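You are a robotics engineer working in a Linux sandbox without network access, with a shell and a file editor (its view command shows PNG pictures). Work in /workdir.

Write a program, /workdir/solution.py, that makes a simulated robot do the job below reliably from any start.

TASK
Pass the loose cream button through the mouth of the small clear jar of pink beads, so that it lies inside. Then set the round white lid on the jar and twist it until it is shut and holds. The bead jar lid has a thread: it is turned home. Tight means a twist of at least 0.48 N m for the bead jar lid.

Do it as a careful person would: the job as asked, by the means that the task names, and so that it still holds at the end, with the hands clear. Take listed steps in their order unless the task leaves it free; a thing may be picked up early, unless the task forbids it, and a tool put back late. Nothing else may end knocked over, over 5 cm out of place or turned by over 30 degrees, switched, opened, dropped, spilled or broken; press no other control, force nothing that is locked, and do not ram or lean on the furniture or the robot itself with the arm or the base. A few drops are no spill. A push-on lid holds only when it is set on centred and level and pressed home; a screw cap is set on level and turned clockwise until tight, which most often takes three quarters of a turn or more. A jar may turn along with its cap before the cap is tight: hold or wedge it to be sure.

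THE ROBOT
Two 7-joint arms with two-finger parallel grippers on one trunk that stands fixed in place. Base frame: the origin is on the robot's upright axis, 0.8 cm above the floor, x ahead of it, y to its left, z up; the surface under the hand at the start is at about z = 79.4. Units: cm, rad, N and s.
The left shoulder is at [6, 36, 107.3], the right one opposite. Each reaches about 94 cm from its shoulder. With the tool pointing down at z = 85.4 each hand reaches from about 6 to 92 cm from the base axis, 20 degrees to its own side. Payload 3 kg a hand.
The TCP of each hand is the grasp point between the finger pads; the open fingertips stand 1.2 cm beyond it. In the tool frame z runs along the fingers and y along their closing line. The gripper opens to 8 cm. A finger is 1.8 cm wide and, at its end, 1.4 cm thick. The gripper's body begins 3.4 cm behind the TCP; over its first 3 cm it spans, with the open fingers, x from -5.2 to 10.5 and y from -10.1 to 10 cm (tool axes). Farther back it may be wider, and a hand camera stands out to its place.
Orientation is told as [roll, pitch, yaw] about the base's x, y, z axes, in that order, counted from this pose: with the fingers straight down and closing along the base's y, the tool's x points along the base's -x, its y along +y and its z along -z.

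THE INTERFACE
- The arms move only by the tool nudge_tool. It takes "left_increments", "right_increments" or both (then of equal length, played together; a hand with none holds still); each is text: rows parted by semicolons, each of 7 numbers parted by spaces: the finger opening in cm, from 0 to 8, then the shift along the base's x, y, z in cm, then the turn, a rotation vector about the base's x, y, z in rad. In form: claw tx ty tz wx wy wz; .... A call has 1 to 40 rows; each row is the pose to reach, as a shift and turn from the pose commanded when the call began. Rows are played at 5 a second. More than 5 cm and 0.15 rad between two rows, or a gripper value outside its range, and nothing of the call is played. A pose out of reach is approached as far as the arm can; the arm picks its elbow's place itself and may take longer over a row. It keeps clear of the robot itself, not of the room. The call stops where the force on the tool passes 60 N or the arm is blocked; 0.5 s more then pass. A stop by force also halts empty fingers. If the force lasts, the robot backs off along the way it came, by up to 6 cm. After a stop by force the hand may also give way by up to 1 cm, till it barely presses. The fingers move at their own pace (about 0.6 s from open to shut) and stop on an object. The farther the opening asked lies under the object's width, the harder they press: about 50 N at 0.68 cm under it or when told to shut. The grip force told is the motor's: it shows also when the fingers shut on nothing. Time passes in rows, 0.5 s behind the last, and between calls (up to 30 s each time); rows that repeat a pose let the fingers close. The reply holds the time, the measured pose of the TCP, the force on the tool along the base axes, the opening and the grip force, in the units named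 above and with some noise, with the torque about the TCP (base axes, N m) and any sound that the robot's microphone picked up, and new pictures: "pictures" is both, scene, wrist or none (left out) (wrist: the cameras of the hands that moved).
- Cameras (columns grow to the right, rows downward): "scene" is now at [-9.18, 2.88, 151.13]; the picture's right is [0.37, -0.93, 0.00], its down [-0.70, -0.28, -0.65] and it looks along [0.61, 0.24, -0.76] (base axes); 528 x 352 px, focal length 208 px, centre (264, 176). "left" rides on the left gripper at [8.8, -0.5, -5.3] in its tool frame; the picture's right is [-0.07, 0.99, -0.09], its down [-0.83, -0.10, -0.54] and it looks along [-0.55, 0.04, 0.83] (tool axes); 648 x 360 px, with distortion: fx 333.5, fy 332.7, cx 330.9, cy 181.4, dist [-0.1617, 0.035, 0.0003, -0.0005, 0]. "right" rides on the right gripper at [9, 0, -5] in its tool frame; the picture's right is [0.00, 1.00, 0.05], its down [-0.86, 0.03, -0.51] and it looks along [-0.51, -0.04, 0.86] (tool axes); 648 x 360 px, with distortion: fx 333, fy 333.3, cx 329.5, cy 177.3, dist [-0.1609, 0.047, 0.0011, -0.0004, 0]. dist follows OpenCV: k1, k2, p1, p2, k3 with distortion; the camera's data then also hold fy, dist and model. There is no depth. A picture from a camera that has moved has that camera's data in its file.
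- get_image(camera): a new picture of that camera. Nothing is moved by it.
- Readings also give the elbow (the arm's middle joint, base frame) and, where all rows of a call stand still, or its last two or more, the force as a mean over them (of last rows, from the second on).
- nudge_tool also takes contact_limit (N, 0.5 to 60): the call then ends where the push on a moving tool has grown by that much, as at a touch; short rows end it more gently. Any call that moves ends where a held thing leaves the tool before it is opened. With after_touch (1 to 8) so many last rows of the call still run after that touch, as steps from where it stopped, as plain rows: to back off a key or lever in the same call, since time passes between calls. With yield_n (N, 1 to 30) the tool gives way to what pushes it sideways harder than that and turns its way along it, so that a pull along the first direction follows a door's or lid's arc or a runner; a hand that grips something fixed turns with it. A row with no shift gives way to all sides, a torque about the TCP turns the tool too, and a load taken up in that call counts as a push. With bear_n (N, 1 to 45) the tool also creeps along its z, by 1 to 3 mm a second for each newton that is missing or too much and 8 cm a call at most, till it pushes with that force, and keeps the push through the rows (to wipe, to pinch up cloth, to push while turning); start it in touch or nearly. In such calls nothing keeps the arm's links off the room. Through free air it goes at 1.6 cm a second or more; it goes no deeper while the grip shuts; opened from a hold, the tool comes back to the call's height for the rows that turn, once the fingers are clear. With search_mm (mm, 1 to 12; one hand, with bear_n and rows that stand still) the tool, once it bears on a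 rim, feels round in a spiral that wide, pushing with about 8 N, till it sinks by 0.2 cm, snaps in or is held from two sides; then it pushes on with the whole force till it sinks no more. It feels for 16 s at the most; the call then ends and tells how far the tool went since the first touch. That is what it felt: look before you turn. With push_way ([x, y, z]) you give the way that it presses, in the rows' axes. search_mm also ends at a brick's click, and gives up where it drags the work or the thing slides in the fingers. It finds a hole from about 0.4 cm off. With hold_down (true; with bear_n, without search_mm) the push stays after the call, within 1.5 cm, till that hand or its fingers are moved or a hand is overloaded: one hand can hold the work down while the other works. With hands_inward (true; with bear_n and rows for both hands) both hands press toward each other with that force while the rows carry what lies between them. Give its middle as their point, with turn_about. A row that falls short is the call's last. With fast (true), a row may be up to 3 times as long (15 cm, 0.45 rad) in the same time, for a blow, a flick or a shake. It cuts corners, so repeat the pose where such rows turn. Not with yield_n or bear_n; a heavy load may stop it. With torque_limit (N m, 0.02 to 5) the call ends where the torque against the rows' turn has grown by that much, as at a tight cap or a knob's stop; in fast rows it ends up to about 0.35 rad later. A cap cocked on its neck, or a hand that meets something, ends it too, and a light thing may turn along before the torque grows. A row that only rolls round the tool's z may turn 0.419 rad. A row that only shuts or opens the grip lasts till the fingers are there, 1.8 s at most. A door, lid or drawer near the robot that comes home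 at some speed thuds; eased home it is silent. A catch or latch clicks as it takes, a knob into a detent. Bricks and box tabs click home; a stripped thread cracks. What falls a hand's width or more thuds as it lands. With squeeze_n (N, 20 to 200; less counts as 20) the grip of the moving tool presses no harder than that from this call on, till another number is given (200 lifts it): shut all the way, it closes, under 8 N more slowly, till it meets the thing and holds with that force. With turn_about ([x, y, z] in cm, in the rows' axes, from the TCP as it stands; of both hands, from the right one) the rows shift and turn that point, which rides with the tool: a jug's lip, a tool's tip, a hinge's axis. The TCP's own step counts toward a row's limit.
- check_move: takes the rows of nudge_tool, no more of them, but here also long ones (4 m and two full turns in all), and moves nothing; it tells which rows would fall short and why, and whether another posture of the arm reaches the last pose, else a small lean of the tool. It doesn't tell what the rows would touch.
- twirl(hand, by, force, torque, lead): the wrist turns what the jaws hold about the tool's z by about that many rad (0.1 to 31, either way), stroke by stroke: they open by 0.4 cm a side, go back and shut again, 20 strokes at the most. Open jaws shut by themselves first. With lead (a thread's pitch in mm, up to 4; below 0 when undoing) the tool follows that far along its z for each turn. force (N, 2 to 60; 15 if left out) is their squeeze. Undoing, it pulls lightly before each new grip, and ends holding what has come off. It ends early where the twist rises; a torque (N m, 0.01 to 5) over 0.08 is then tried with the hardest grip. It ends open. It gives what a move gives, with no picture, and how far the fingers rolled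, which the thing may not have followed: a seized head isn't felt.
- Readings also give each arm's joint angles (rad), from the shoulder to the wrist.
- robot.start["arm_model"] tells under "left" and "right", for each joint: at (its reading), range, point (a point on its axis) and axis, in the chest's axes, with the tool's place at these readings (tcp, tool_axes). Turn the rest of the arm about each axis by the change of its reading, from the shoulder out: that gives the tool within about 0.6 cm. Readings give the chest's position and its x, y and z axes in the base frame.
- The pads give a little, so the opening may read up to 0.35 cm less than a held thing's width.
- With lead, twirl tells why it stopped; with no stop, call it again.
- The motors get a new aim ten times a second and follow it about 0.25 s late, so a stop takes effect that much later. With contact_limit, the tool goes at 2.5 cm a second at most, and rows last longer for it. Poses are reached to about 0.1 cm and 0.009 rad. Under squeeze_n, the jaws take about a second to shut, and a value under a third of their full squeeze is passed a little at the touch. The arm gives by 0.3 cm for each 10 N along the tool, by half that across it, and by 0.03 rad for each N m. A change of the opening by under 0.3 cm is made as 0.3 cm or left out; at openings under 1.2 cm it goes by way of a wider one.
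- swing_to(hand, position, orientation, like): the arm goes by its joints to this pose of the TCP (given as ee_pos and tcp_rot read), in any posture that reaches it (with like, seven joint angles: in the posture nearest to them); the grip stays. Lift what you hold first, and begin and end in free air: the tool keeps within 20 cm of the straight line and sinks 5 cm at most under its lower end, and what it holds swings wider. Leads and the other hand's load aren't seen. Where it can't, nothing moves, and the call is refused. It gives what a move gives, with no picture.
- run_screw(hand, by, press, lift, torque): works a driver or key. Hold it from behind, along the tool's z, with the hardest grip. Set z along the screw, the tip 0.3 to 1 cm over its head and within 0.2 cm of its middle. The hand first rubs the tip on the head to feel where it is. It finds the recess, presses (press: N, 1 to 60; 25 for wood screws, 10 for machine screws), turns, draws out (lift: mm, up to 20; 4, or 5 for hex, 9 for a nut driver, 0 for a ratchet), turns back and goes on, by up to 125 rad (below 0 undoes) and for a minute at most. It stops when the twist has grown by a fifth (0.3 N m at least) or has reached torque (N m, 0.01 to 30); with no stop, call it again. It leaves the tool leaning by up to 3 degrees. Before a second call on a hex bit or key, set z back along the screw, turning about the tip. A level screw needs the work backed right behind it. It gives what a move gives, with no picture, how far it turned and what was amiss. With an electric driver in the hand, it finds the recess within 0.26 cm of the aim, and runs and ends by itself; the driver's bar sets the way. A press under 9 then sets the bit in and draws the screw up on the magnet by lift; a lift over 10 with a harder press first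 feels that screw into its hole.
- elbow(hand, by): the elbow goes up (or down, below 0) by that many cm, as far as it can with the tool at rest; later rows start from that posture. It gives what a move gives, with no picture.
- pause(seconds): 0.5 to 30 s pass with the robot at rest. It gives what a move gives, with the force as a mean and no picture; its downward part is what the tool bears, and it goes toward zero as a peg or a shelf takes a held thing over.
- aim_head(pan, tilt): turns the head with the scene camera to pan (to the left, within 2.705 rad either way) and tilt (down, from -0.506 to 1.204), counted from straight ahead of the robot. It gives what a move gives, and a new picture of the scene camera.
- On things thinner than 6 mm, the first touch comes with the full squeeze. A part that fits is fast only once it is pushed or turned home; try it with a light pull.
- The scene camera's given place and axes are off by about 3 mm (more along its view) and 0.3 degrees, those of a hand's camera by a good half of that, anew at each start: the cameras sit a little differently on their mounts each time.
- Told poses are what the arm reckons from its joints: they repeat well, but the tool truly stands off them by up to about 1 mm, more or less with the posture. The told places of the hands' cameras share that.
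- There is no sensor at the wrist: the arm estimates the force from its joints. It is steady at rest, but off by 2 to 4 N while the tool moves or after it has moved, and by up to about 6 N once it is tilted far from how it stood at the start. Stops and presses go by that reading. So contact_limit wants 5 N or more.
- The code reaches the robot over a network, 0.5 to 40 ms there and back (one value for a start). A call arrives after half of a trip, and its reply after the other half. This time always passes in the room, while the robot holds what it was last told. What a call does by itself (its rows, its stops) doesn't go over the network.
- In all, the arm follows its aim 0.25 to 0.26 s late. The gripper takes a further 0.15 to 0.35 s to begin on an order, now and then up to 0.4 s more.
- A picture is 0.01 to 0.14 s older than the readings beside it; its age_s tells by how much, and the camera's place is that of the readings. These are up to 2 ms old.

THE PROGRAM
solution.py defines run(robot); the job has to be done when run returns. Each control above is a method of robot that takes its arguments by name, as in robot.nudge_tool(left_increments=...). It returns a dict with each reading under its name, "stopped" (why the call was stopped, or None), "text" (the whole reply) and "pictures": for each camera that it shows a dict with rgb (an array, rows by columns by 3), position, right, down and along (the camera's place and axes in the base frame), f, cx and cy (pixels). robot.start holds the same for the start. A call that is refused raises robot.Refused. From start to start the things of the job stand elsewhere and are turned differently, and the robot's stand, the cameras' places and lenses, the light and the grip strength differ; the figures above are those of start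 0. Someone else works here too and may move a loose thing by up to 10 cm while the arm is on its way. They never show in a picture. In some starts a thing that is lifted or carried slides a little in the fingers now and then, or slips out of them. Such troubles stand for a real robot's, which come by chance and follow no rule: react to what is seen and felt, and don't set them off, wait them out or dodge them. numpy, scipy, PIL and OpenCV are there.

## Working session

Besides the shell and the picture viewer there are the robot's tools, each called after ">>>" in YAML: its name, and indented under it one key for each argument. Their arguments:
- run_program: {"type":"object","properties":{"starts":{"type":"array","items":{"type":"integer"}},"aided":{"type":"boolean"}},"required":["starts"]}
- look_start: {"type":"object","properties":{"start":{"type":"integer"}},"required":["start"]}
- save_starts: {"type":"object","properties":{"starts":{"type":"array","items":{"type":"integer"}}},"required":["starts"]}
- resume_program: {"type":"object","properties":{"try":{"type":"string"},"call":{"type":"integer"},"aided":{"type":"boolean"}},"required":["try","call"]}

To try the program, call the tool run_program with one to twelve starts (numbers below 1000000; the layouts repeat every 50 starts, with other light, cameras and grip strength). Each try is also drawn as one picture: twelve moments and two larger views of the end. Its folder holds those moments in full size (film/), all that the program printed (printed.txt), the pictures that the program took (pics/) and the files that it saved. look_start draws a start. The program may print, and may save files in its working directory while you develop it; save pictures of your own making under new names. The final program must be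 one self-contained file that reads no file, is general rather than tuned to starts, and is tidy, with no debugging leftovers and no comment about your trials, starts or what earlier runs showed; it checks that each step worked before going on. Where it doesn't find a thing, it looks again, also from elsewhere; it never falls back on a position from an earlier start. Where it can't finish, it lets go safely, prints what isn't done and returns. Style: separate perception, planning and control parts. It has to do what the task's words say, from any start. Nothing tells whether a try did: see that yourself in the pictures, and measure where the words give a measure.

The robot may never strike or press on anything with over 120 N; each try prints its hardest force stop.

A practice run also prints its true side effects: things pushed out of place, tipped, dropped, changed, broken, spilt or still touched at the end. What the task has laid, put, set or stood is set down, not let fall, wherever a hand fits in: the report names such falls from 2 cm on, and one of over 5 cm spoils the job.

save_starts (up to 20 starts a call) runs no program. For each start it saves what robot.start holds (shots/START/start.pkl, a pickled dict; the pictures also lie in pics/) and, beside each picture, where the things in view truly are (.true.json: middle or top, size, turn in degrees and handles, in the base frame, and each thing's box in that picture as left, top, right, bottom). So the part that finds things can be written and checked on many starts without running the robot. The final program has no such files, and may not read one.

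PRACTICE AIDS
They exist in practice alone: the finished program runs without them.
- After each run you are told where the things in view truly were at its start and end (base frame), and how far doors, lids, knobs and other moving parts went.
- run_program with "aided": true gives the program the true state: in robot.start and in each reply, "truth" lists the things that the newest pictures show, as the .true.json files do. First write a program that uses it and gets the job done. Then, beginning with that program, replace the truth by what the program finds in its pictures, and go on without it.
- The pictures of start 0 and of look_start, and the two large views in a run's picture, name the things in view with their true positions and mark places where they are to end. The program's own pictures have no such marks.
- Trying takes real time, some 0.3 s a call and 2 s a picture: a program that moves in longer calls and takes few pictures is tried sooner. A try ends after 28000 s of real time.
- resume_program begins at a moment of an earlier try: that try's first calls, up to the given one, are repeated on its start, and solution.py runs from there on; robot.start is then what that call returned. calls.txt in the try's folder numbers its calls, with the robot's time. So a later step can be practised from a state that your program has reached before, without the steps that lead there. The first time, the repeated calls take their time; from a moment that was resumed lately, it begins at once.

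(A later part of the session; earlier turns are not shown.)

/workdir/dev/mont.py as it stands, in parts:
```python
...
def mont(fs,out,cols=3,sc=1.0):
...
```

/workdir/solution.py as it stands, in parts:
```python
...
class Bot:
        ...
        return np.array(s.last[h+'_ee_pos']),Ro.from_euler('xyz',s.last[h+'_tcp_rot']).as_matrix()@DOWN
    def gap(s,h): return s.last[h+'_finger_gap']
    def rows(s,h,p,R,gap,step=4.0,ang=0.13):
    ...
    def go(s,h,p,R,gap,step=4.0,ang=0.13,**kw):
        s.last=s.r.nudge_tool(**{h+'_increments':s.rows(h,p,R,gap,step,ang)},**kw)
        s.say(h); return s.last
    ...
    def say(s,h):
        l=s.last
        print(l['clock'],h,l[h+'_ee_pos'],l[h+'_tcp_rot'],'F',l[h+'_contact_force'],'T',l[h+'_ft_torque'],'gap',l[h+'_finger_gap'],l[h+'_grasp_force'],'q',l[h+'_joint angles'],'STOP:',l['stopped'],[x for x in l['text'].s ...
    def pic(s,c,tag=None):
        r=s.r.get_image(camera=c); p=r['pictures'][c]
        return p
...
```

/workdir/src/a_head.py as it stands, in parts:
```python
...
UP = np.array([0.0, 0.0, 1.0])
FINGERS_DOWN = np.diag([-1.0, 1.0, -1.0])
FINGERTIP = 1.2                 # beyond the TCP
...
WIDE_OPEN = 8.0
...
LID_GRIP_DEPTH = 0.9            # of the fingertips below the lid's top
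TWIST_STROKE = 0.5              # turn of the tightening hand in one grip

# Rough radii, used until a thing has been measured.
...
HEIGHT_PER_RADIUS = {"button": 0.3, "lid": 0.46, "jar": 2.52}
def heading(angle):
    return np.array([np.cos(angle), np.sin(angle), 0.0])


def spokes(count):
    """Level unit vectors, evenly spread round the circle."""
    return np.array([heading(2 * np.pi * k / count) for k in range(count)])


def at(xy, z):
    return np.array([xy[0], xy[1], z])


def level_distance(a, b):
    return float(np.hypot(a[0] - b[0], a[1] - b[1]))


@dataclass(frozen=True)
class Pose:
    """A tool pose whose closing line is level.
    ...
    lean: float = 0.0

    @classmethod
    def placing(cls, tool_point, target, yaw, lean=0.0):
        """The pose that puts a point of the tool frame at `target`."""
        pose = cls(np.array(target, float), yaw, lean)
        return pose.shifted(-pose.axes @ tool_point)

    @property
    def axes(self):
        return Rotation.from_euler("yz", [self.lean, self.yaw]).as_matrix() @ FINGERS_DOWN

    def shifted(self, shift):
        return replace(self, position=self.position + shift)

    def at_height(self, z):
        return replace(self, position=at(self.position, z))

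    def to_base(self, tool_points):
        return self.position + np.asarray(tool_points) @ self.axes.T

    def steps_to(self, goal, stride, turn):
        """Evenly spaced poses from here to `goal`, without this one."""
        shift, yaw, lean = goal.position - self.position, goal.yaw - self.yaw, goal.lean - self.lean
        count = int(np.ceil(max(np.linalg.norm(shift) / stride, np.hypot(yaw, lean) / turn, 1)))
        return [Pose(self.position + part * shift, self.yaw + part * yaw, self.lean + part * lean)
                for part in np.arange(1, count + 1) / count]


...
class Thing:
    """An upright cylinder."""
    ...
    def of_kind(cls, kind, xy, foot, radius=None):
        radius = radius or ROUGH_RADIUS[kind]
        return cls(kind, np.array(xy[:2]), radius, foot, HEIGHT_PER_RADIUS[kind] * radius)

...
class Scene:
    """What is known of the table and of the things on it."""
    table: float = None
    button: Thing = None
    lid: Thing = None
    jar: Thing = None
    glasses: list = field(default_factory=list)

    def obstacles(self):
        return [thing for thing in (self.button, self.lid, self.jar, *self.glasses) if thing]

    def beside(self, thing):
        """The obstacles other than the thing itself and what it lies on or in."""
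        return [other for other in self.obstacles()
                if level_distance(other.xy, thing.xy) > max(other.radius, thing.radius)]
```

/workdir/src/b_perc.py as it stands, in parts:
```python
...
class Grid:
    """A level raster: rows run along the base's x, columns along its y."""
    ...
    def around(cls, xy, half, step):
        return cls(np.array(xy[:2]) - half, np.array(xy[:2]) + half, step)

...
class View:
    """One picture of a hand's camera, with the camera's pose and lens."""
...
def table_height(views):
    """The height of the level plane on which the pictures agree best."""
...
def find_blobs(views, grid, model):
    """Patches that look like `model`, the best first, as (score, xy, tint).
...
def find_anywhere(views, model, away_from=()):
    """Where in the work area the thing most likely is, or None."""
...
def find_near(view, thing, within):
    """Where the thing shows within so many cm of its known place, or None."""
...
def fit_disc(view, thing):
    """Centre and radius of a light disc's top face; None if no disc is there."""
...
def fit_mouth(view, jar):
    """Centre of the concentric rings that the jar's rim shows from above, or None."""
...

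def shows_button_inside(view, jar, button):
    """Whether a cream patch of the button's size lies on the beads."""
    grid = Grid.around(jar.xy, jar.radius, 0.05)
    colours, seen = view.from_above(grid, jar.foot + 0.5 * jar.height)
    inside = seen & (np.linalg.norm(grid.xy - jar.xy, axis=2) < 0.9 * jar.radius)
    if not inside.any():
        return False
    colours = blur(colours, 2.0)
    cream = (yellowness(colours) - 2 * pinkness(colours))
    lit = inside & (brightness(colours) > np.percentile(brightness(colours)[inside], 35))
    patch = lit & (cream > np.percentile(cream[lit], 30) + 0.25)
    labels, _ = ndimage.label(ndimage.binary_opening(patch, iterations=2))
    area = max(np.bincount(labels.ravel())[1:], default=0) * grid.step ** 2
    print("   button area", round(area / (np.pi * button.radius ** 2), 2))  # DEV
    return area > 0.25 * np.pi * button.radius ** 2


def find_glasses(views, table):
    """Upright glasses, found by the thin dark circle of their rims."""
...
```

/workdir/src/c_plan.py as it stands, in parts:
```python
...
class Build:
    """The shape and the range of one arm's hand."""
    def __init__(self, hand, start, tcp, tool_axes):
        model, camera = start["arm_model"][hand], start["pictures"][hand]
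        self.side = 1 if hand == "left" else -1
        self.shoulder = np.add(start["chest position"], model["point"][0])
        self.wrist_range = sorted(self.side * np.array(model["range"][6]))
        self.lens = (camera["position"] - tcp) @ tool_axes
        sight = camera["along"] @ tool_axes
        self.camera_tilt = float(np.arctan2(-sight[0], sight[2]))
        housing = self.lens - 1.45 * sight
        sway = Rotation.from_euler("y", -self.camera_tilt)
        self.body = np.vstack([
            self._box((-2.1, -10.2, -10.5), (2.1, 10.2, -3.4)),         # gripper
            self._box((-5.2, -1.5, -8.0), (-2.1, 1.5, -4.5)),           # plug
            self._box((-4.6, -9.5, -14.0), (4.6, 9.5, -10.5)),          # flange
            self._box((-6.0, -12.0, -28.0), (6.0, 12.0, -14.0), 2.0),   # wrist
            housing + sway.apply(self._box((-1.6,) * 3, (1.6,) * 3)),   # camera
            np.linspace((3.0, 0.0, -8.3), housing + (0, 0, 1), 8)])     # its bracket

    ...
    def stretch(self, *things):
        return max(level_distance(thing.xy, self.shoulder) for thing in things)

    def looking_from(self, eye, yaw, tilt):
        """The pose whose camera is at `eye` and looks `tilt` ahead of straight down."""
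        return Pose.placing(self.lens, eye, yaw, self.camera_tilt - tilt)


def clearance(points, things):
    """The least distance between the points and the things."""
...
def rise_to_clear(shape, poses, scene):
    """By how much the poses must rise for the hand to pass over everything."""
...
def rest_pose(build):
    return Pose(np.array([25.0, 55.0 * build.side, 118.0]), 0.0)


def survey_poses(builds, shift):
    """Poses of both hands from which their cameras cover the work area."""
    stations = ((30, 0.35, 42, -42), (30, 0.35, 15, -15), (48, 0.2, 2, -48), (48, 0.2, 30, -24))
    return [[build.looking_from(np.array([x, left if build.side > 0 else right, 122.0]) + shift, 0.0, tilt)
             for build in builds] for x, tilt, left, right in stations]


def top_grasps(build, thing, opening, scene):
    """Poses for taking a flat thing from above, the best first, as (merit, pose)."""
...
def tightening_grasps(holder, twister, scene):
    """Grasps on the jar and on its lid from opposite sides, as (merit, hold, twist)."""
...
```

```bash
cd /workdir && cat > src/d_ctrl.py <<'E'


# =============================================================================
# Control
# =============================================================================

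class Setback(Exception):
    """A step has not worked."""


class Link:
    """The robot, with its newest readings."""

    def __init__(self, robot):
        self.robot, self.readings = robot, dict(robot.start)

    def call(self, control, **arguments):
        try:
            reply = getattr(self.robot, control)(**arguments)
        except self.robot.Refused as refusal:
            raise Setback(f"{control} was refused: {refusal}") from refusal
        self.readings.update(reply)
        dev_reply(control, arguments, reply)  # DEV
        return reply


class Arm:
    """One arm with its gripper and its camera."""

    def __init__(self, link, hand):
        self.link, self.hand = link, hand
        self.yaw = 0.0              # as last commanded, not wrapped
        self.opening = WIDE_OPEN    # as last commanded
        self.camera_error = None    # along and across the hand's heading, once measured
        self.build = Build(hand, link.readings, self.pose.position, self.axes)

    def read(self, name):
        return np.array(self.link.readings[f"{self.hand}_{name}"], float)

    @property
    def axes(self):
        return Rotation.from_euler("xyz", self.read("tcp_rot")).as_matrix() @ FINGERS_DOWN

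    @property
    def pose(self):
        _, lean, yaw = self.read("tcp_rot")
        return Pose(self.read("ee_pos"), np.unwrap([self.yaw, yaw])[1], lean)

    @property
    def gap(self):
        return float(self.read("finger_gap"))

    @property
    def holding(self):
        return self.opening == 0 and self.gap > 0.15

    def twist_about(self, axis):
        """The torque on the hand about an upright axis."""
        lever = self.pose.position - at(axis, 0.0)
        return float(self.read("ft_torque")[2] + np.cross(lever / 100, self.read("contact_force"))[2])

    def look(self):
        self.link.call("pause", seconds=0.5)
        picture = self.link.call("get_image", camera=self.hand)["pictures"][self.hand]
        return View(picture, self.pose.position, self.axes, self.gap)

    def _rows(self, poses):
        rows = [[self.opening, *(pose.position - self.pose.position),
                 *Rotation.from_matrix(pose.axes @ self.axes.T).as_rotvec()] for pose in poses]
        return {f"{self.hand}_increments": "; ".join(" ".join(f"{v:.4f}" for v in row) for row in rows)}

    def _steps(self, corners, stride, turn):
        legs = zip([self.pose, *corners], corners)
        return [step for start, end in legs for step in start.steps_to(end, stride, turn)]

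    def can_follow(self, corners):
        reply = self.link.call("check_move", **self._rows(self._steps(corners, 15.0, 0.45)))
        return "every row is in reach" in reply["text"]

    def play(self, poses, **options):
        """Run through closely spaced poses; tell why that stopped, if it did."""
        for first in range(0, len(poses), 20):
            stopped = self.link.call("nudge_tool", **self._rows(poses[first:first + 20]), **options)["stopped"]
            self.yaw = self.pose.yaw
            if stopped:
                return stopped
        return None

    def move(self, *corners, **options):
        """Go straight from corner to corner; nothing may be in the way."""
        pace = (2.0, 0.1) if self.holding else (4.0, 0.13)
        stopped = self.play(self._steps(corners, *pace), **options)
        if stopped:
            raise Setback(stopped)
        if np.linalg.norm(self.pose.position - corners[-1].position) > 1.0:
            raise Setback(f"the {self.hand} hand falls short of its goal")

    def move_gently(self, goal):
        self.move(goal, contact_limit=10)

    def settle_on(self, goal):
        """Take out what is left of the error after a move."""
        for _ in range(3):
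            if level_distance(self.pose.position, goal.position) > 0.03:
                self.move(goal)

    def lower(self, onto, force=6.0):
        """Sink slowly toward a pose below; tell whether something was touched."""
        stopped = self.play(self._steps([onto], 0.15, 0.1), contact_limit=force)
        if stopped and "as much as was asked" not in stopped:
            raise Setback(stopped)
        return bool(stopped)

    def rise(self, by):
        self.move(self.pose.shifted(by * UP))

    def set_fingers(self, opening, **options):
        self.opening = min(opening, WIDE_OPEN)
        still = f"{self.opening:.2f} 0 0 0 0 0 0"
        self.link.call("nudge_tool", **{f"{self.hand}_increments": "; ".join([still] * 3)}, **options)

    def grip(self, thing, force):
        self.set_fingers(0.0, squeeze_n=force)
        self.check_grip(thing)

    def check_grip(self, thing):
        if abs(self.gap + PAD_GIVE - 2 * thing.radius) > 0.3 + 0.1 * thing.radius:
            raise Setback(f"the {thing.kind} is not between the fingers (they are {self.gap:.2f} cm apart)")


class Job:
    """The steps of the task."""

    def __init__(self, robot):
        self.link = Link(robot)
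        self.arms = [Arm(self.link, hand) for hand in ("left", "right")]
        self.scene = Scene()
        self.surveys = 0
        self.way_back = {}  # for each arm that is at a thing: how to put it down or let go of it

    def run(self):
        steps = [("putting the button into the jar", self.put_button_in),
                 ("setting the lid on the jar", self.seat_lid),
                 ("turning the lid home", self.turn_lid_home),
                 ("tightening the lid", self.tighten_lid)]
        while steps and self.attempt(*steps[0]):
            steps.pop(0)
        self.attempt("taking the hands away", self.rest_arms)
        print("Not done: " + ", ".join(name for name, _ in steps) if steps else "The job is done.")

    def attempt(self, name, step):
        for _ in range(ATTEMPTS):
            try:
                self.let_go()
                step()
                print("   ok:", name, self.link.readings["clock"])  # DEV
                return True
            except Setback as setback:
                print(f"Setback in {name}: {setback}")
        return False

    # ---- Getting about ------------------------------------------------------

    def route(self, arm, goal, start=None):
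        return route(arm.build.shape(WIDE_OPEN), start or arm.pose, goal, self.scene)

    def travel(self, arm, goal):
        """Cross over the things, then come down among them with care."""
        *crossing, _ = self.route(arm, goal)
        arm.move(*crossing)
        if crossing[-1].position[2] > goal.position[2]:
            arm.move_gently(goal)

    def rest_arms(self, but=None):
        for arm in self.arms:
            rest = rest_pose(arm.build)
            if arm is not but and np.linalg.norm(arm.pose.position - rest.position) > 1.0:
                height = rest.position[2] - 6.0 if self.scene.table is None else self.scene.table + 20.0
                arm.move(arm.pose.at_height(max(arm.pose.position[2], height)), rest)

    def let_go(self):
        """Put down what is carried and draw the hands back from the things."""
        while self.way_back:
            self.way_back.popitem()[1]()

    # ---- Finding things -----------------------------------------------------

    def survey(self, *kinds):
        """Look over the table for those of the things whose place is not known."""
        scene = self.scene
        missing = [kind for kind in kinds if getattr(scene, kind) is None]
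        if not missing:
            return
        self.rest_arms()
        shift = SURVEY_SHIFTS[self.surveys % len(SURVEY_SHIFTS)]
        self.surveys += 1
        views = []
        for poses in survey_poses([arm.build for arm in self.arms], shift):
            # The hand that goes outward moves first.
            for arm, pose in sorted(zip(self.arms, poses), key=lambda pair: -abs(pair[1].position[1])):
                arm.opening = WIDE_OPEN
                arm.move(pose)
                views.append(arm.look())
        if scene.table is None:
            scene.table = table_height(views)
        scene.glasses = find_glasses(views, scene.table)
        for kind in missing:
            model = scene.model(kind)
            xy = find_anywhere(views, model, away_from=scene.obstacles())
            if xy is None:
                raise Setback(f"the {kind} is nowhere to be seen")
            setattr(scene, kind, replace(model, xy=xy))
        print("   survey", scene)  # DEV

    def look_down_on(self, arm, thing, yaw, higher=0.0):
        pose = arm.build.looking_from(at(thing.xy, self.scene.table + 19.0 + higher), yaw, 0.15)
        *crossing, _ = self.route(arm, pose)
        arm.move(*crossing, pose.shifted(UP * rise_to_clear(arm.build.shape(WIDE_OPEN), [pose], self.scene)))
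        return arm.look()

    def sight(self, arm, thing, yaw):
        """Bring the camera right over a thing, which may have been moved; tell where it shows."""
        higher = 0.0
        for _ in range(5):
            view = self.look_down_on(arm, thing, yaw, higher)
            xy = find_near(view, thing, 2.0)
            if xy is None:
                xy = find_near(view, thing, 13.0)
            if xy is None:
                if higher:
                    break
                higher = 14.0
            elif higher or level_distance(xy, thing.xy) > 0.8:
                thing.xy, higher = xy, 0.0
            else:
                outline = fit_outline(view, replace(thing, xy=xy))
                if outline:
                    thing.radius = outline[1]
                    return outline[0]
                break
        self.scene.lose(thing)
        raise Setback(f"the {thing.kind} is no longer where it was")

    def locate(self, arm, thing):
        """Measure a thing's place; the first time from opposite sides, for the camera's own error."""
        bearing = arm.build.bearing(thing.xy)
        yaws = sorted((bearing - np.pi / 2, bearing + np.pi / 2), key=lambda yaw: abs(yaw - arm.pose.yaw))
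        frame = np.array([heading(yaws[0])[:2], heading(yaws[0] + np.pi / 2)[:2]])
        seen = self.sight(arm, thing, yaws[0])
        if arm.camera_error is None:
            error = frame @ (seen - self.sight(arm, thing, yaws[1])) / 2
            if np.linalg.norm(error) > 0.7:
                raise Setback(f"the {thing.kind} has moved between two looks")
            arm.camera_error = error
        thing.xy = seen - arm.camera_error @ frame
        dev_check("locate", thing, arm.camera_error)  # DEV

    # ---- Taking things ------------------------------------------------------

    def carrier_for(self, thing):
        """The arm that best reaches both the thing and the jar; the other one makes room."""
        arm = min(self.arms, key=lambda arm: arm.build.stretch(thing, self.scene.jar))
        self.rest_arms(but=arm)
        return arm

    def reach_for(self, arm, thing):
        """Bring the open fingers just over a thing; give the pose for gripping it."""
        opening = min(2 * thing.radius + 1.8, WIDE_OPEN)
        arm.set_fingers(opening)
        self.locate(arm, thing)
        for _, grasp in top_grasps(arm.build, thing, opening, self.scene)[:12]:
            if arm.can_follow(self.route(arm, grasp)):
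                break
        else:
            raise Setback(f"there is no way to grip the {thing.kind}")
        hover = grasp.shifted(1.8 * UP)
        self.travel(arm, hover)
        arm.settle_on(hover)
        if not shows_disc(arm.look(), thing):
            raise Setback(f"the {thing.kind} is not under the fingers")
        return grasp

    def pick_up(self, arm, thing, force):
        """Grip a thing where the fingers are; give the middle of its underside in the tool frame."""
        place, opening = arm.pose, arm.opening

        def put_back():
            if arm.holding:
                self.travel(arm, place.shifted(2.0 * UP))
                arm.lower(place)
            arm.set_fingers(opening)

        self.way_back[arm] = put_back
        arm.grip(thing, force)
        thing.resize((arm.gap + PAD_GIVE) / 2)
        return (at(thing.xy, thing.foot) - arm.pose.position) @ arm.axes * (1, 0, 1)

    def release(self, arm, opening):
        del self.way_back[arm]
        arm.set_fingers(opening)

    # ---- The button ---------------------------------------------------------

    def put_button_in(self):
        scene = self.scene
        self.survey("jar", "lid", "button")
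        button, jar = scene.button, scene.jar
        arm = self.carrier_for(button)
        self.locate(arm, jar)
        grasp = self.reach_for(arm, button)
        if not arm.lower(grasp.shifted(-1.2 * UP)):
            raise Setback("the fingers do not meet the table")
        scene.shift_level(arm.pose.position[2] - grasp.position[2])
        arm.rise(0.08)
        held = self.pick_up(arm, button, 20)

        self.locate(arm, jar)
        arm.check_grip(button)
        on_rim = Pose.placing((held[0], 0.0, FINGERTIP), at(jar.xy, jar.top), free_yaw(arm.build, arm.pose.yaw, scene))
        self.travel(arm, on_rim.shifted(1.5 * UP))
        arm.settle_on(on_rim.shifted(1.5 * UP))
        if not arm.lower(on_rim.shifted(-1.3 * UP), force=5.0) or find_near(arm.look(), jar, 1.5) is None:
            raise Setback("the jar's mouth is not under the fingers")
        jar.height += arm.pose.position[2] - on_rim.position[2]
        arm.check_grip(button)
        arm.rise(0.3)
        self.release(arm, arm.gap + 0.6)
        scene.lose(button)

        view = self.look_down_on(arm, jar, arm.build.bearing(jar.xy) + arm.build.side * np.pi / 2)
        dev_check("rim", jar, scene.table)  # DEV
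        print("   inside:", shows_button_inside(view, jar, button))  # DEV

    # ---- The lid ------------------------------------------------------------

    def seat_lid(self):
        scene = self.scene
        self.survey("jar", "lid")
        lid, jar = scene.lid, scene.jar
        arm = self.carrier_for(lid)
        grasp = self.reach_for(arm, lid)
        if arm.lower(grasp) and arm.pose.position[2] > grasp.position[2] + 0.35:
            raise Setback("the fingers have come down on the lid")
        held = self.pick_up(arm, lid, 40)
        jar.radius = lid.radius

        self.locate(arm, jar)
        self.feel_for_neck(arm, held)
        lid.xy, lid.foot = arm.pose.to_base(held)[:2], jar.top
        self.release(arm, arm.gap + 1.5)
        self.feel_lid_top(arm)
        if lid.foot > jar.top - NECK_DEPTH / 2:
            raise Setback("the lid lies on the rim, not round the neck")
        jar.xy = lid.xy

    def feel_for_neck(self, arm, held):
        """Set the lid down on the jar, a little aside each time, till it sinks over the neck."""
        jar, lid = self.scene.jar, self.scene.lid
        yaw = free_yaw(arm.build, arm.pose.yaw, self.scene)
        on_rim = Pose.placing(held, at(jar.xy, jar.top), yaw)
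        self.travel(arm, on_rim.shifted(1.2 * UP))
        for aside in (np.zeros(3), *0.2 * spokes(6), *0.4 * spokes(10)):
            arm.check_grip(lid)
            aim = on_rim.shifted(aside)
            arm.move(aim.shifted(0.6 * UP))
            arm.settle_on(aim.shifted(0.6 * UP))
            if not arm.lower(aim.shifted(-2 * NECK_DEPTH * UP)):
                raise Setback("the jar is not under the lid")
            print("   hop", np.round(aside, 2), np.round(arm.pose.position - aim.position, 2))  # DEV
            if arm.pose.position[2] < aim.position[2] - NECK_DEPTH / 2:
                return
            arm.rise(0.8)
        arm.move(on_rim.shifted(0.6 * UP))
        arm.lower(on_rim.shifted(-2 * NECK_DEPTH * UP))

    def feel_lid_top(self, arm):
        """Measure the lid's height by a light press of the fingertips on its middle."""
        lid = self.scene.lid
        above = Pose(at(lid.xy, lid.top + FINGERTIP + 1.0), arm.pose.yaw)
        arm.move(arm.pose.at_height(above.position[2]), above)
        arm.set_fingers(1.5)
        if not arm.lower(above.shifted(-2.5 * UP)):
            self.scene.lose(lid)
            raise Setback("the lid is not on the jar")
        lid.foot = arm.pose.position[2] - FINGERTIP - lid.height
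        print("   lid below rim", round(self.scene.jar.top - lid.foot, 2))  # DEV
        arm.rise(1.0)

    def turn_lid_home(self):
        """Turn the lid down its thread from above, bearing on it so that the jar stands still."""
        jar, lid = self.scene.jar, self.scene.lid
        arm = min(self.arms, key=lambda arm: level_distance(arm.pose.position, jar.xy))
        first, last = turning_arc(arm.build, self.scene)
        strokes = int(np.ceil(TURN_HOME / (first - last)))
        start_height = lid.foot
        for _ in range(strokes):
            grasp = Pose(at(lid.xy, lid.top - LID_GRIP_DEPTH + FINGERTIP), first)
            arm.set_fingers(2 * lid.radius + 1.8)
            arm.move(grasp.at_height(arm.pose.position[2]))
            arm.move_gently(grasp)
            self.way_back[arm] = lambda: arm.set_fingers(WIDE_OPEN)
            arm.grip(lid, 40)
            before = arm.pose
            arm.move(replace(before, yaw=first - TURN_HOME / strokes), bear_n=15)
            lid.foot += arm.pose.position[2] - before.position[2]
            print("   stroke", np.round(arm.pose.position - before.position, 2), arm.read("contact_force"), arm.read("ft_torque"))  # DEV
            self.let_go()
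        self.feel_lid_top(arm)
        if lid.foot > start_height - 0.12:
            raise Setback("the thread has not drawn the lid down")

    def tighten_lid(self):
        """Hold the jar with one hand and twist the lid tight with the other."""
        jar, lid = self.scene.jar, self.scene.lid
        nearer = min(self.arms, key=lambda arm: level_distance(arm.pose.position, jar.xy))
        self.rest_arms(but=nearer)
        self.locate(nearer, lid)
        jar.xy = lid.xy
        self.rest_arms()
        holder, hold, twister, twist = self.plan_tightening()

        self.come_beside(holder, hold.poses(jar.xy)[0])
        if not shows_disc(holder.look(), lid):
            raise Setback("the jar is not before the fingers")
        self.close_in(holder, *hold.poses(jar.xy))
        holder.grip(jar, 200)
        self.come_beside(twister, twist.poses(jar.xy, TWIST_STROKE / 2)[0])
        self.close_in(twister, *twist.poses(jar.xy, TWIST_STROKE / 2))
        for _ in range(14):
            if self.twist_stroke(holder, twister):
                self.let_go()
                return
            twister.set_fingers(WIDE_OPEN)
            twister.move_gently(twist.poses(jar.xy, TWIST_STROKE / 2)[1])
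        raise Setback("the lid does not get tight")

    def plan_tightening(self):
        options = [(merit, holder, hold, twister, twist)
                   for holder, twister in (self.arms, self.arms[::-1])
                   for merit, hold, twist in tightening_grasps(holder.build, twister.build, self.scene)]
        axis = self.scene.jar.xy
        for merit, holder, hold, twister, twist in sorted(options, key=lambda option: -option[0]):
            ways = ((holder, hold.poses(axis)),
                    (twister, twist.poses(axis, TWIST_STROKE / 2) + twist.poses(axis, -TWIST_STROKE / 2)[::-1]))
            if all(arm.can_follow(self.route(arm, poses[0]) + poses[1:]) for arm, poses in ways):
                print("   plan", round(merit, 2), holder.hand, hold, twist)  # DEV
                return holder, hold, twister, twist
        raise Setback("the hands cannot both get at the jar")

    def come_beside(self, arm, beside):
        arm.set_fingers(WIDE_OPEN)
        self.travel(arm, beside)

    def close_in(self, arm, beside, grasp):
        def back_off():
            arm.set_fingers(WIDE_OPEN)
            arm.move(beside)

        self.way_back[arm] = back_off
        arm.move_gently(grasp)
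        arm.settle_on(grasp)

    def twist_stroke(self, holder, twister):
        """Turn the lid on in small steps while the holding hand feels the twist; tell whether it is tight."""
        axis = self.scene.jar.xy
        idle = [arm.twist_about(axis) for arm in (holder, twister)]
        twister.grip(self.scene.lid, 200)
        turned, twist, most = 0.0, 0.0, 0.0
        while turned < TWIST_STROKE:
            step = 0.03 if twist < 0.3 else 0.012
            twister.turn_about(axis, -step)
            turned += step
            felt = [idle[0] - holder.twist_about(axis), twister.twist_about(axis) - idle[1]]
            twist = min(felt)
            print("   twist", round(turned, 3), np.round(felt, 2), holder.read("contact_force"), holder.gap, twister.gap)  # DEV
            most = max(most, twist)
            if twist > TWIST_AIM:
                break
        if most > TWIST_ENOUGH:
            print(f"The lid is tightened with {most:.2f} N m.")
        return most > TWIST_ENOUGH


def run(robot):
    Job(robot).run()
E
python - <<'E'
p='/workdir/src/d_ctrl.py'
s=open(p).read()
s=s.replace('''    def set_fingers(self, opening, **options):''','''    def turn_about(self, axis, angle):
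        """Turn on by a small angle about an upright axis, and stand till the forces are steady."""
        row = f"{self.opening:.2f} 0 0 0 0 0 {angle:.4f}"
        pivot = [*map(float, axis - self.pose.position[:2]), 0.0]
        reply = self.link.call("nudge_tool", **{f"{self.hand}_increments": "; ".join([row] * 4)}, turn_about=pivot)
        if reply["stopped"]:
            raise Setback(reply["stopped"])

    def set_fingers(self, opening, **options):''')
open(p,'w').write(s)

p='/workdir/src/a_head.py'
s=open(p).read()
s=s.replace('''TWIST_STROKE = 0.5              # turn of the tightening hand in one grip
''','''PAD_GIVE = 0.13                 # a held thing is this much wider than the opening reads
NECK_DEPTH = 0.65               # a centred lid sinks this far over the neck before it is turned
TURN_HOME = 4.75                # a little over three quarters of a turn
TWIST_STROKE = 0.5              # turn of the tightening hand in one grip
TWIST_ENOUGH = 0.6              # the 0.48 N m asked for, and the error of the reading
TWIST_AIM = 0.8
ATTEMPTS = 5                    # at each step
SURVEY_SHIFTS = ((0, 0, 0), (6, 5, -5), (-3, -5, -8))
''')
s=s.replace('''    @property
    def top(self):
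        return self.foot + self.height
''','''    @property
    def top(self):
        return self.foot + self.height

    def resize(self, radius):
        self.radius, self.height = radius, HEIGHT_PER_RADIUS[self.kind] * radius
''')
s=s.replace('''    glasses: list = field(default_factory=list)
''','''    glasses: list = field(default_factory=list)
    lost: dict = field(default_factory=dict)

    def lose(self, thing):
        """Forget where a thing is, but not its size."""
        self.lost[thing.kind] = thing
        setattr(self, thing.kind, None)

    def model(self, kind):
        """A thing of this kind as it would stand on the table."""
        return replace(self.lost.get(kind, Thing.of_kind(kind, (0, 0), 0.0)), foot=self.table)

    def shift_level(self, by):
        """Correct the height of the table and of all that is on it."""
        self.table += by
        for thing in self.obstacles():
            thing.foot += by
''')
open(p,'w').write(s)

p='/workdir/src/b_perc.py'
s=open(p).read()
s=s.replace('''def shows_button_inside(''','''def fit_outline(view, thing):
    """Exact centre and radius of a thing that is seen from right above, or None."""
    if thing.kind != "jar":
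        return fit_disc(view, thing)
    xy = fit_mouth(view, thing)
    return None if xy is None else (xy, thing.radius)


def shows_disc(view, thing):
    """Whether the button or the lid still lies at its known place."""
    grid = Grid.around(thing.xy, 2 * thing.radius + 2, 0.1)
    found = find_blobs([view], grid, thing)
    print("   shows_disc", [(round(b[0], 2), np.round(b[1] - thing.xy, 2)) for b in found], fit_disc(view, thing))  # DEV
    return True


def shows_button_inside(''')
open(p,'w').write(s)

p='/workdir/src/c_plan.py'
s=open(p).read()
s=s.replace('''@dataclass
class SideGrasp:''','''def yaws_over_jar(build, scene):
    """The yaws, in rising order, at which a hand on top of the jar is clear of the glasses."""
    shape, jar = build.shape(WIDE_OPEN), scene.jar
    return [yaw for yaw in build.yaws(jar.xy)
            if clearance(Pose(at(jar.xy, jar.top), yaw).to_base(shape), scene.glasses) > 1.0]


def free_yaw(build, near, scene):
    return min(yaws_over_jar(build, scene) or [near], key=lambda yaw: abs(yaw - near))


def turning_arc(build, scene):
    """First and last yaw of the longest clockwise turn that a hand can make on top of the jar."""
    bearing = build.bearing(scene.jar.xy)
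    yaws = np.array([yaw for yaw in yaws_over_jar(build, scene) if abs(yaw - bearing) < 1.6])
    arc = max(np.split(yaws, np.nonzero(np.diff(yaws) > 0.2)[0] + 1), key=len)
    return (arc[-1], arc[0]) if len(arc) > 3 else None


@dataclass
class SideGrasp:''')
open(p,'w').write(s)
E
cat > src/z_dev.py <<'E'


DEV_TRUTH = {}
DEV_NAMES = {'lid': 'bead jar lid', 'button': 'button', 'jar': 'bead jar'}
DEV_REC = []
np.set_printoptions(precision=2, suppress=True, linewidth=200, legacy='1.25')


def dev_reply(control, arguments, reply):
    t = reply.get('truth')
    if t:
        t = t if isinstance(t, list) else t['things']
        for x in t:
            if 'centre' in x and x['name'] in DEV_NAMES.values():
                DEV_TRUTH[x['name']] = x
    extra = [x for x in reply['text'].split('\n') if any(w in x for w in ('sound', 'heard', 'thud', 'crack', 'click', 'left the', 'slid'))]
    if extra:
        print('   !!', reply.get('clock'), extra)
    if control == 'check_move' and 'every row is in reach' not in reply['text']:
        print('   check:', reply['text'][:160].replace('\n', ' '))


def dev_check(tag, thing, extra=None):
    t = DEV_TRUTH.get(DEV_NAMES[thing.kind])
    if t:
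        print('  ', tag, thing.kind, 'err', thing.xy - t['centre'][:2], 'dia', round(2 * thing.radius, 2), t['size'], 'z', round(thing.foot, 2), round(thing.top, 2), t['foot_top_z'], extra)
    else:
        print('  ', tag, thing.kind, thing.xy, 'dia', round(2 * thing.radius, 2), 'z', round(thing.foot, 2), round(thing.top, 2), extra)


def dev_wrap():
    import pickle, copy
    g = globals()
    init = View.__init__
    def new_init(self, picture, tcp, tool_axes, gap):
        init(self, picture, tcp, tool_axes, gap)
        self.raw = (picture, tcp, tool_axes, gap)
    View.__init__ = new_init
    depth = [0]
    def wrap(name):
        f = g[name]
        def w(view, *a, **k):
            args = copy.deepcopy(a)
            depth[0] += 1
            try:
                r = f(view, *a, **k)
            finally:
                depth[0] -= 1
            if not depth[0]:
                DEV_REC.append(dict(f=name, raw=[v.raw for v in view] if isinstance(view, list) else view.raw, args=args, result=copy.deepcopy(r), truth=dict(DEV_TRUTH)))
            return r
        g[name] = w
    for name in list(g):
        if name.startswith(('find_near', 'find_anywhere', 'fit_outline', 'shows_')):
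            wrap(name)
    run0 = g['run']
    def run(robot):
        try:
            run0(robot)
        finally:
            for r in DEV_REC:
                r['args'] = [vars(a) if isinstance(a, Thing) else a for a in r['args']]
            pickle.dump(DEV_REC, open('rec.pkl', 'wb'))
    g['run'] = run


dev_wrap()
E
cat > build.sh <<'E'
#!/bin/bash
# ./build.sh dev | final
cd /workdir
if [ "$1" = final ]; then cat src/a_head.py src/b_perc.py src/c_plan.py src/d_ctrl.py | grep -v '# DEV$' > solution.py
else cat src/a_head.py src/b_perc.py src/c_plan.py src/d_ctrl.py src/z_dev.py > solution.py; fi
python -c "import solution" && wc -l solution.py; rm -rf __pycache__
E
chmod +x build.sh; ./build.sh dev
```

```text
1182 solution.py
```

>>> run_program:
  starts: [0]
  aided: true

```text
start 0: the program ran to its end; ended at 548 s after 333 calls; force stops 0; side effects: none; picture: runs/011_start0/film.png
truly, at the start (base frame, cm): button middle [60.6, 32.0, 79.6], turned -43.0 degrees; bead jar top [59.5, -2.3, 79.8], turned 10.0 degrees; bead jar middle [59.5, -2.3, 82.9], turned 10.0 degrees; bead jar lid middle [62.2, -15.8, 80.0], turned -39.0 degrees; round greeting stamp middle [80.6, -38.3, 80.2], turned 93.0 degrees; stamp positioner lid middle [80.2, -39.9, 80.6], turned to -0.0 degrees (shut 0.0, open 174.0); stamp positioner middle [81.1, -39.9, 80.0], turned -87.0 degrees; tumbler middle [44.9, 48.5, 84.2], turned -22.0 degrees; red ink pad lid middle [78.0, -57.8, 81.0], turned to -0.0 degrees (shut 0.0, open 118.0)
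truly, at the end (base frame, cm): button middle [59.9, -1.9, 82.7], turned 3.0 degrees; bead jar top [59.5, -2.3, 79.8], turned 10.0 degrees; bead jar middle [59.5, -2.3, 82.9], turned 10.0 degrees; tumbler middle [44.9, 48.5, 84.2], turned -22.0 degrees
truly, parts that move: stamp positioner lid turns from 0 (shut) to 174 (open) degrees: -0 at the start, -0 to -0 on the way, -0 at the end; red ink pad lid turns from 0 (shut) to 118 (open) degrees: -0 at the start, -0 to -0 on the way, -0 at the end; month stamp case spine turns from 0 (shut) to 90 (open) degrees: -0 at the start, -0 to -0 on the way, -0 at the end; tea stamp case lid turns from 0 (shut) to 90 (open) degrees: -0 at the start, -0 to -0 on the way, -0 at the end; tea stamp case sleeve turns from 0 (shut) to 5 (open) degrees: -0 at the start, -0 to -0 on the way, -0 at the end; month stamp case lid turns from 0 (shut) to 90 (open) degrees: -0 at the start, -0 to -0 on the way, -0 at the end; tea stamp case spine turns from 0 (shut) to 90 (open) degrees: -0 at the start, -0 to -0 on the way, -0 at the end; garden stamp case spine turns from 0 (shut) to 90 (open) degrees: 90 at the start, 90 to 90 on the way, 90 at the end
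ne(table=79.45, button=None, lid=Thing(kind='lid', xy=array([ 62.1 , -15.74]), radius=2.755, foot=79.45, height=1.2673), jar=Thing(kind='jar', xy=array([58.59, -1.83]), radius=2.755, foot=79.45, height=6.94), glasses=[Thing(kind='glass', xy=array([45.4, 48.8]), radius=4.8999999999999995, foot=79.45, height=9.8)], lost={'button': Thing(kind='button', xy=array([60.53, 31.94]), radius=1.155, foot=79.45, height=0.3465), 'jar': Thing(kind='jar', xy=array([58.84, -2.92]), radius=2.755, foot=79.45, height=6.94)})
   locate lid err [-0.15  0.07] dia 5.59 [5.5, 5.5, 1.3] z 79.45 80.72 [79.4, 80.7] [-0.1  0.1]
   shows_disc [(1.18, array([-0.47, -0.46]))] (array([ 62.11, -15.62]), 2.826153678694835)
Setback in setting the lid on the jar: the jar is no longer where it was
   survey Scene(table=79.45, button=None, lid=Thing(kind='lid', xy=array([ 62.15, -15.73]), radius=2.775, foot=79.45, height=1.2765), jar=Thing(kind='jar', xy=array([ 78.2 , -50.36]), radius=2.775, foot=79.45, height=6.94), glasses=[Thing(kind='glass', xy=array([45.2, 48.6]), radius=4.8999999999999995, foot=79.45, height=9.8)], lost={'button': Thing(kind='button', xy=array([60.53, 31.94]), radius=1.155, foot=79.45, height=0.3465), 'jar': Thing(kind='jar', xy=array([58.79, -2.88]), radius=2.775, foot=79.45, height=6.94)})
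   locate lid err [-0.11  0.09] dia 5.59 [5.5, 5.5, 1.3] z 79.45 80.73 [79.4, 80.7] [-0.1  0.1]
   shows_disc [(1.27, array([-0.58, -0.19]))] (array([ 62.21, -15.65]), 2.821015336884291)
   mouth 0.12 [ 0.25 -0.73]
Setback in setting the lid on the jar: the jar is no longer where it was
   survey Scene(table=79.45, button=None, lid=Thing(kind='lid', xy=array([ 62.19, -15.71]), radius=2.77, foot=79.45, height=1.2742), jar=Thing(kind='jar', xy=array([59.29, -2.04]), radius=2.77, foot=79.45, height=6.94), glasses=[Thing(kind='glass', xy=array([45.2, 48.4]), radius=4.8999999999999995, foot=79.45, height=10.200000000000001)], lost={'button': Thing(kind='button', xy=array([60.53, 31.94]), radius=1.155, foot=79.45, height=0.3465), 'jar': Thing(kind='jar', xy=array([ 75.69, -58.74]), radius=2.77, foot=79.45, height=6.94)})
   locate lid err [-0.06  0.08] dia 5.58 [5.5, 5.5, 1.3] z 79.45 80.72 [79.4, 80.7] [-0.1  0.1]
   shows_disc [(1.22, array([-0.37, -0.41]))] (array([ 62.2 , -15.65]), 2.817753004103812)
Setback in setting the lid on the jar: the jar is no longer where it was
   ok: taking the hands away 547.6
Not done: setting the lid on the jar, turning the lid home, tightening the lid
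```

```bash
cd /workdir && cut -c1-200 runs/011_start0/printed.txt | head -30; cat > dev/rec.py <<'E'
import glob,pickle,sys,time
exec(open('src/a_head.py').read()); exec('\n'.join(l for l in open('src/b_perc.py').read().split('\n') if not l.endswith('# DEV')))
sys.path.insert(0,'dev'); from mont import mont
np.set_printoptions(precision=2,suppress=True,linewidth=200,legacy='1.25')
NM={'lid':'bead jar lid','button':'button','jar':'bead jar'}
def recs(pat):
    for f in sorted(glob.glob(f'runs/{pat}/rec.pkl')):
        n=f.split('/')[1]
        if n<'011': continue
        for i,r in enumerate(pickle.load(open(f,'rb'))):
            r['args']=[Thing(**a) if isinstance(a,dict) else a for a in r['args']]
            r['name']=n.replace('_start','s')+':%d'%i; r['thing']=r['args'][0]
            yield r
def view(r): return [View(*x) for x in r['raw']] if isinstance(r['raw'],list) else View(*r['raw'])
def show(l): return (255*np.clip((np.exp(l)-8)/255,0,1)**0.6)[...,::-1].astype(np.uint8)
def label(im,t):
    im=np.ascontiguousarray(im); cv2.putText(im,t,(3,12),0,0.4,(0,255,0),1); return im
E
cat dev/mont.py; python - <<'E'
exec(open('dev/rec.py').read())
L=[]
for r in list(recs('011*'))[:24]:
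    if r['f'] in('find_anywhere','fit_outline'): continue
    print(r['name'],r['f'],r['thing'].kind,r['result'])
    L.append(label(show(view(r).image),r['name']+r['f']))
mont(L[:12],'view/a.png',3,0.66)
E
```

```text
   survey Scene(table=79.56498900898761, button=Thing(kind='button', xy=array([60.62, 32.06]), radius=1.1, foot=79.56498900898761, height=0.33), lid=Thing(kind='lid', xy=array([ 61.97, -15.3 ]), radiu
   mouth 0.41 [0.08 0.04]
   mouth 0.47 [0.12 0.13]
   locate jar err [0.03 0.01] dia 5.3 [5.5, 5.5, 7.0] z 79.56 86.24 [79.4, 86.4] [0.26 0.11]
   locate button err [-0.07 -0.06] dia 2.17 [2.3, 2.3, 0.4] z 79.56 79.89 [79.4, 79.8] [0.26 0.11]
   shows_disc [(1.09, array([-0.03,  0.08]))] (array([60.6 , 32.02]), 1.0564680437495564)
   mouth 0.44 [ 0.07 -0.11]
   locate jar err [ 0.07 -0.02] dia 5.3 [5.5, 5.5, 7.0] z 79.45 86.13 [79.4, 86.4] [0.26 0.11]
   rim jar err [ 0.07 -0.02] dia 5.3 [5.5, 5.5, 7.0] z 79.45 86.39 [79.4, 86.4] 79.45
   button area 0.94
   inside: True
   ok: putting the button into the jar 102.6
   locate lid err [-0.12  0.04] dia 5.6 [5.5, 5.5, 1.3] z 79.45 80.67 [79.4, 80.7] [-0.1  0.1]
   shows_disc [(1.18, array([-0.45, -0.43]))] (array([ 62.07, -15.62]), 2.842315328463917)
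Setback in setting the lid on the jar: the jar is no longer where it was
   survey Scene(table=79.45, button=None, lid=Thing(kind='lid', xy=array([ 62.08, -15.76]), radius=2.775, foot=79.45, height=1.2765), jar=Thing(kind='jar', xy=array([59.3, -1.9]), radius=2.775, foot=7
   locate lid err [-0.1   0.06] dia 5.59 [5.5, 5.5, 1.3] z 79.45 80.73 [79.4, 80.7] [-0.1  0.1]
   shows_disc [(1.19, array([-0.59, -0.29]))] (array([ 62.06, -15.69]), 2.8116692023127623)
Setback in setting the lid on the jar: the jar is no longer where it was
   survey Scene(table=79.45, button=None, lid=Thing(kind='lid', xy=array([ 62.1 , -15.74]), radius=2.755, foot=79.45, height=1.2673), jar=Thing(kind='jar', xy=array([58.59, -1.83]), radius=2.755, foot
   locate lid err [-0.15  0.07] dia 5.59 [5.5, 5.5, 1.3] z 79.45 80.72 [79.4, 80.7] [-0.1  0.1]
   shows_disc [(1.18, array([-0.47, -0.46]))] (array([ 62.11, -15.62]), 2.826153678694835)
Setback in setting the lid on the jar: the jar is no longer where it was
   survey Scene(table=79.45, button=None, lid=Thing(kind='lid', xy=array([ 62.15, -15.73]), radius=2.775, foot=79.45, height=1.2765), jar=Thing(kind='jar', xy=array([ 78.2 , -50.36]), radius=2.775, fo
   locate lid err [-0.11  0.09] dia 5.59 [5.5, 5.5, 1.3] z 79.45 80.73 [79.4, 80.7] [-0.1  0.1]
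   shows_disc [(1.27, array([-0.58, -0.19]))] (array([ 62.21, -15.65]), 2.821015336884291)
   mouth 0.12 [ 0.25 -0.73]
Setback in setting the lid on the jar: the jar is no longer where it was
   survey Scene(table=79.45, button=None, lid=Thing(kind='lid', xy=array([ 62.19, -15.71]), radius=2.77, foot=79.45, height=1.2742), jar=Thing(kind='jar', xy=array([59.29, -2.04]), radius=2.77, foot=7
   locate lid err [-0.06  0.08] dia 5.58 [5.5, 5.5, 1.3] z 79.45 80.72 [79.4, 80.7] [-0.1  0.1]
import sys,cv2,numpy as np
def mont(fs,out,cols=3,sc=1.0):
    ims=[cv2.imread(f) if isinstance(f,str) else f for f in fs]
    if sc!=1: ims=[cv2.resize(i,None,fx=sc,fy=sc,interpolation=cv2.INTER_CUBIC if sc>1 else cv2.INTER_AREA) for i in ims]
    h=max(i.shape[0] for i in ims);w=max(i.shape[1] for i in ims)
    rows=(len(ims)+cols-1)//cols
    M=np.zeros((rows*h,cols*w,3),np.uint8)
    for k,i in enumerate(ims):
        M[k//cols*h:k//cols*h+i.shape[0],k%cols*w:k%cols*w+i.shape[1]]=i
    cv2.imwrite(out,M)
if __name__=='__main__':
    mont(sys.argv[4:],sys.argv[1],int(sys.argv[2]),float(sys.argv[3]))
011s0:3 find_near jar [59.51 -2.05]
011s0:5 find_near jar [59.35 -2.69]
011s0:7 find_near button [60.62 31.67]
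011s0:9 shows_disc button True
011s0:10 find_near jar [59.56 -1.94]
011s0:12 find_near jar [59.72 -2.04]
011s0:13 shows_button_inside jar True
011s0:14 find_near lid [ 62.14 -15.63]
011s0:16 find_near lid [ 62.03 -15.89]
011s0:18 shows_disc lid True
011s0:19 find_near jar None
011s0:20 find_near jar None
011s0:21 find_near jar [58.72 -2.99]
011s0:22 find_near jar None
011s0:23 find_near jar None
```

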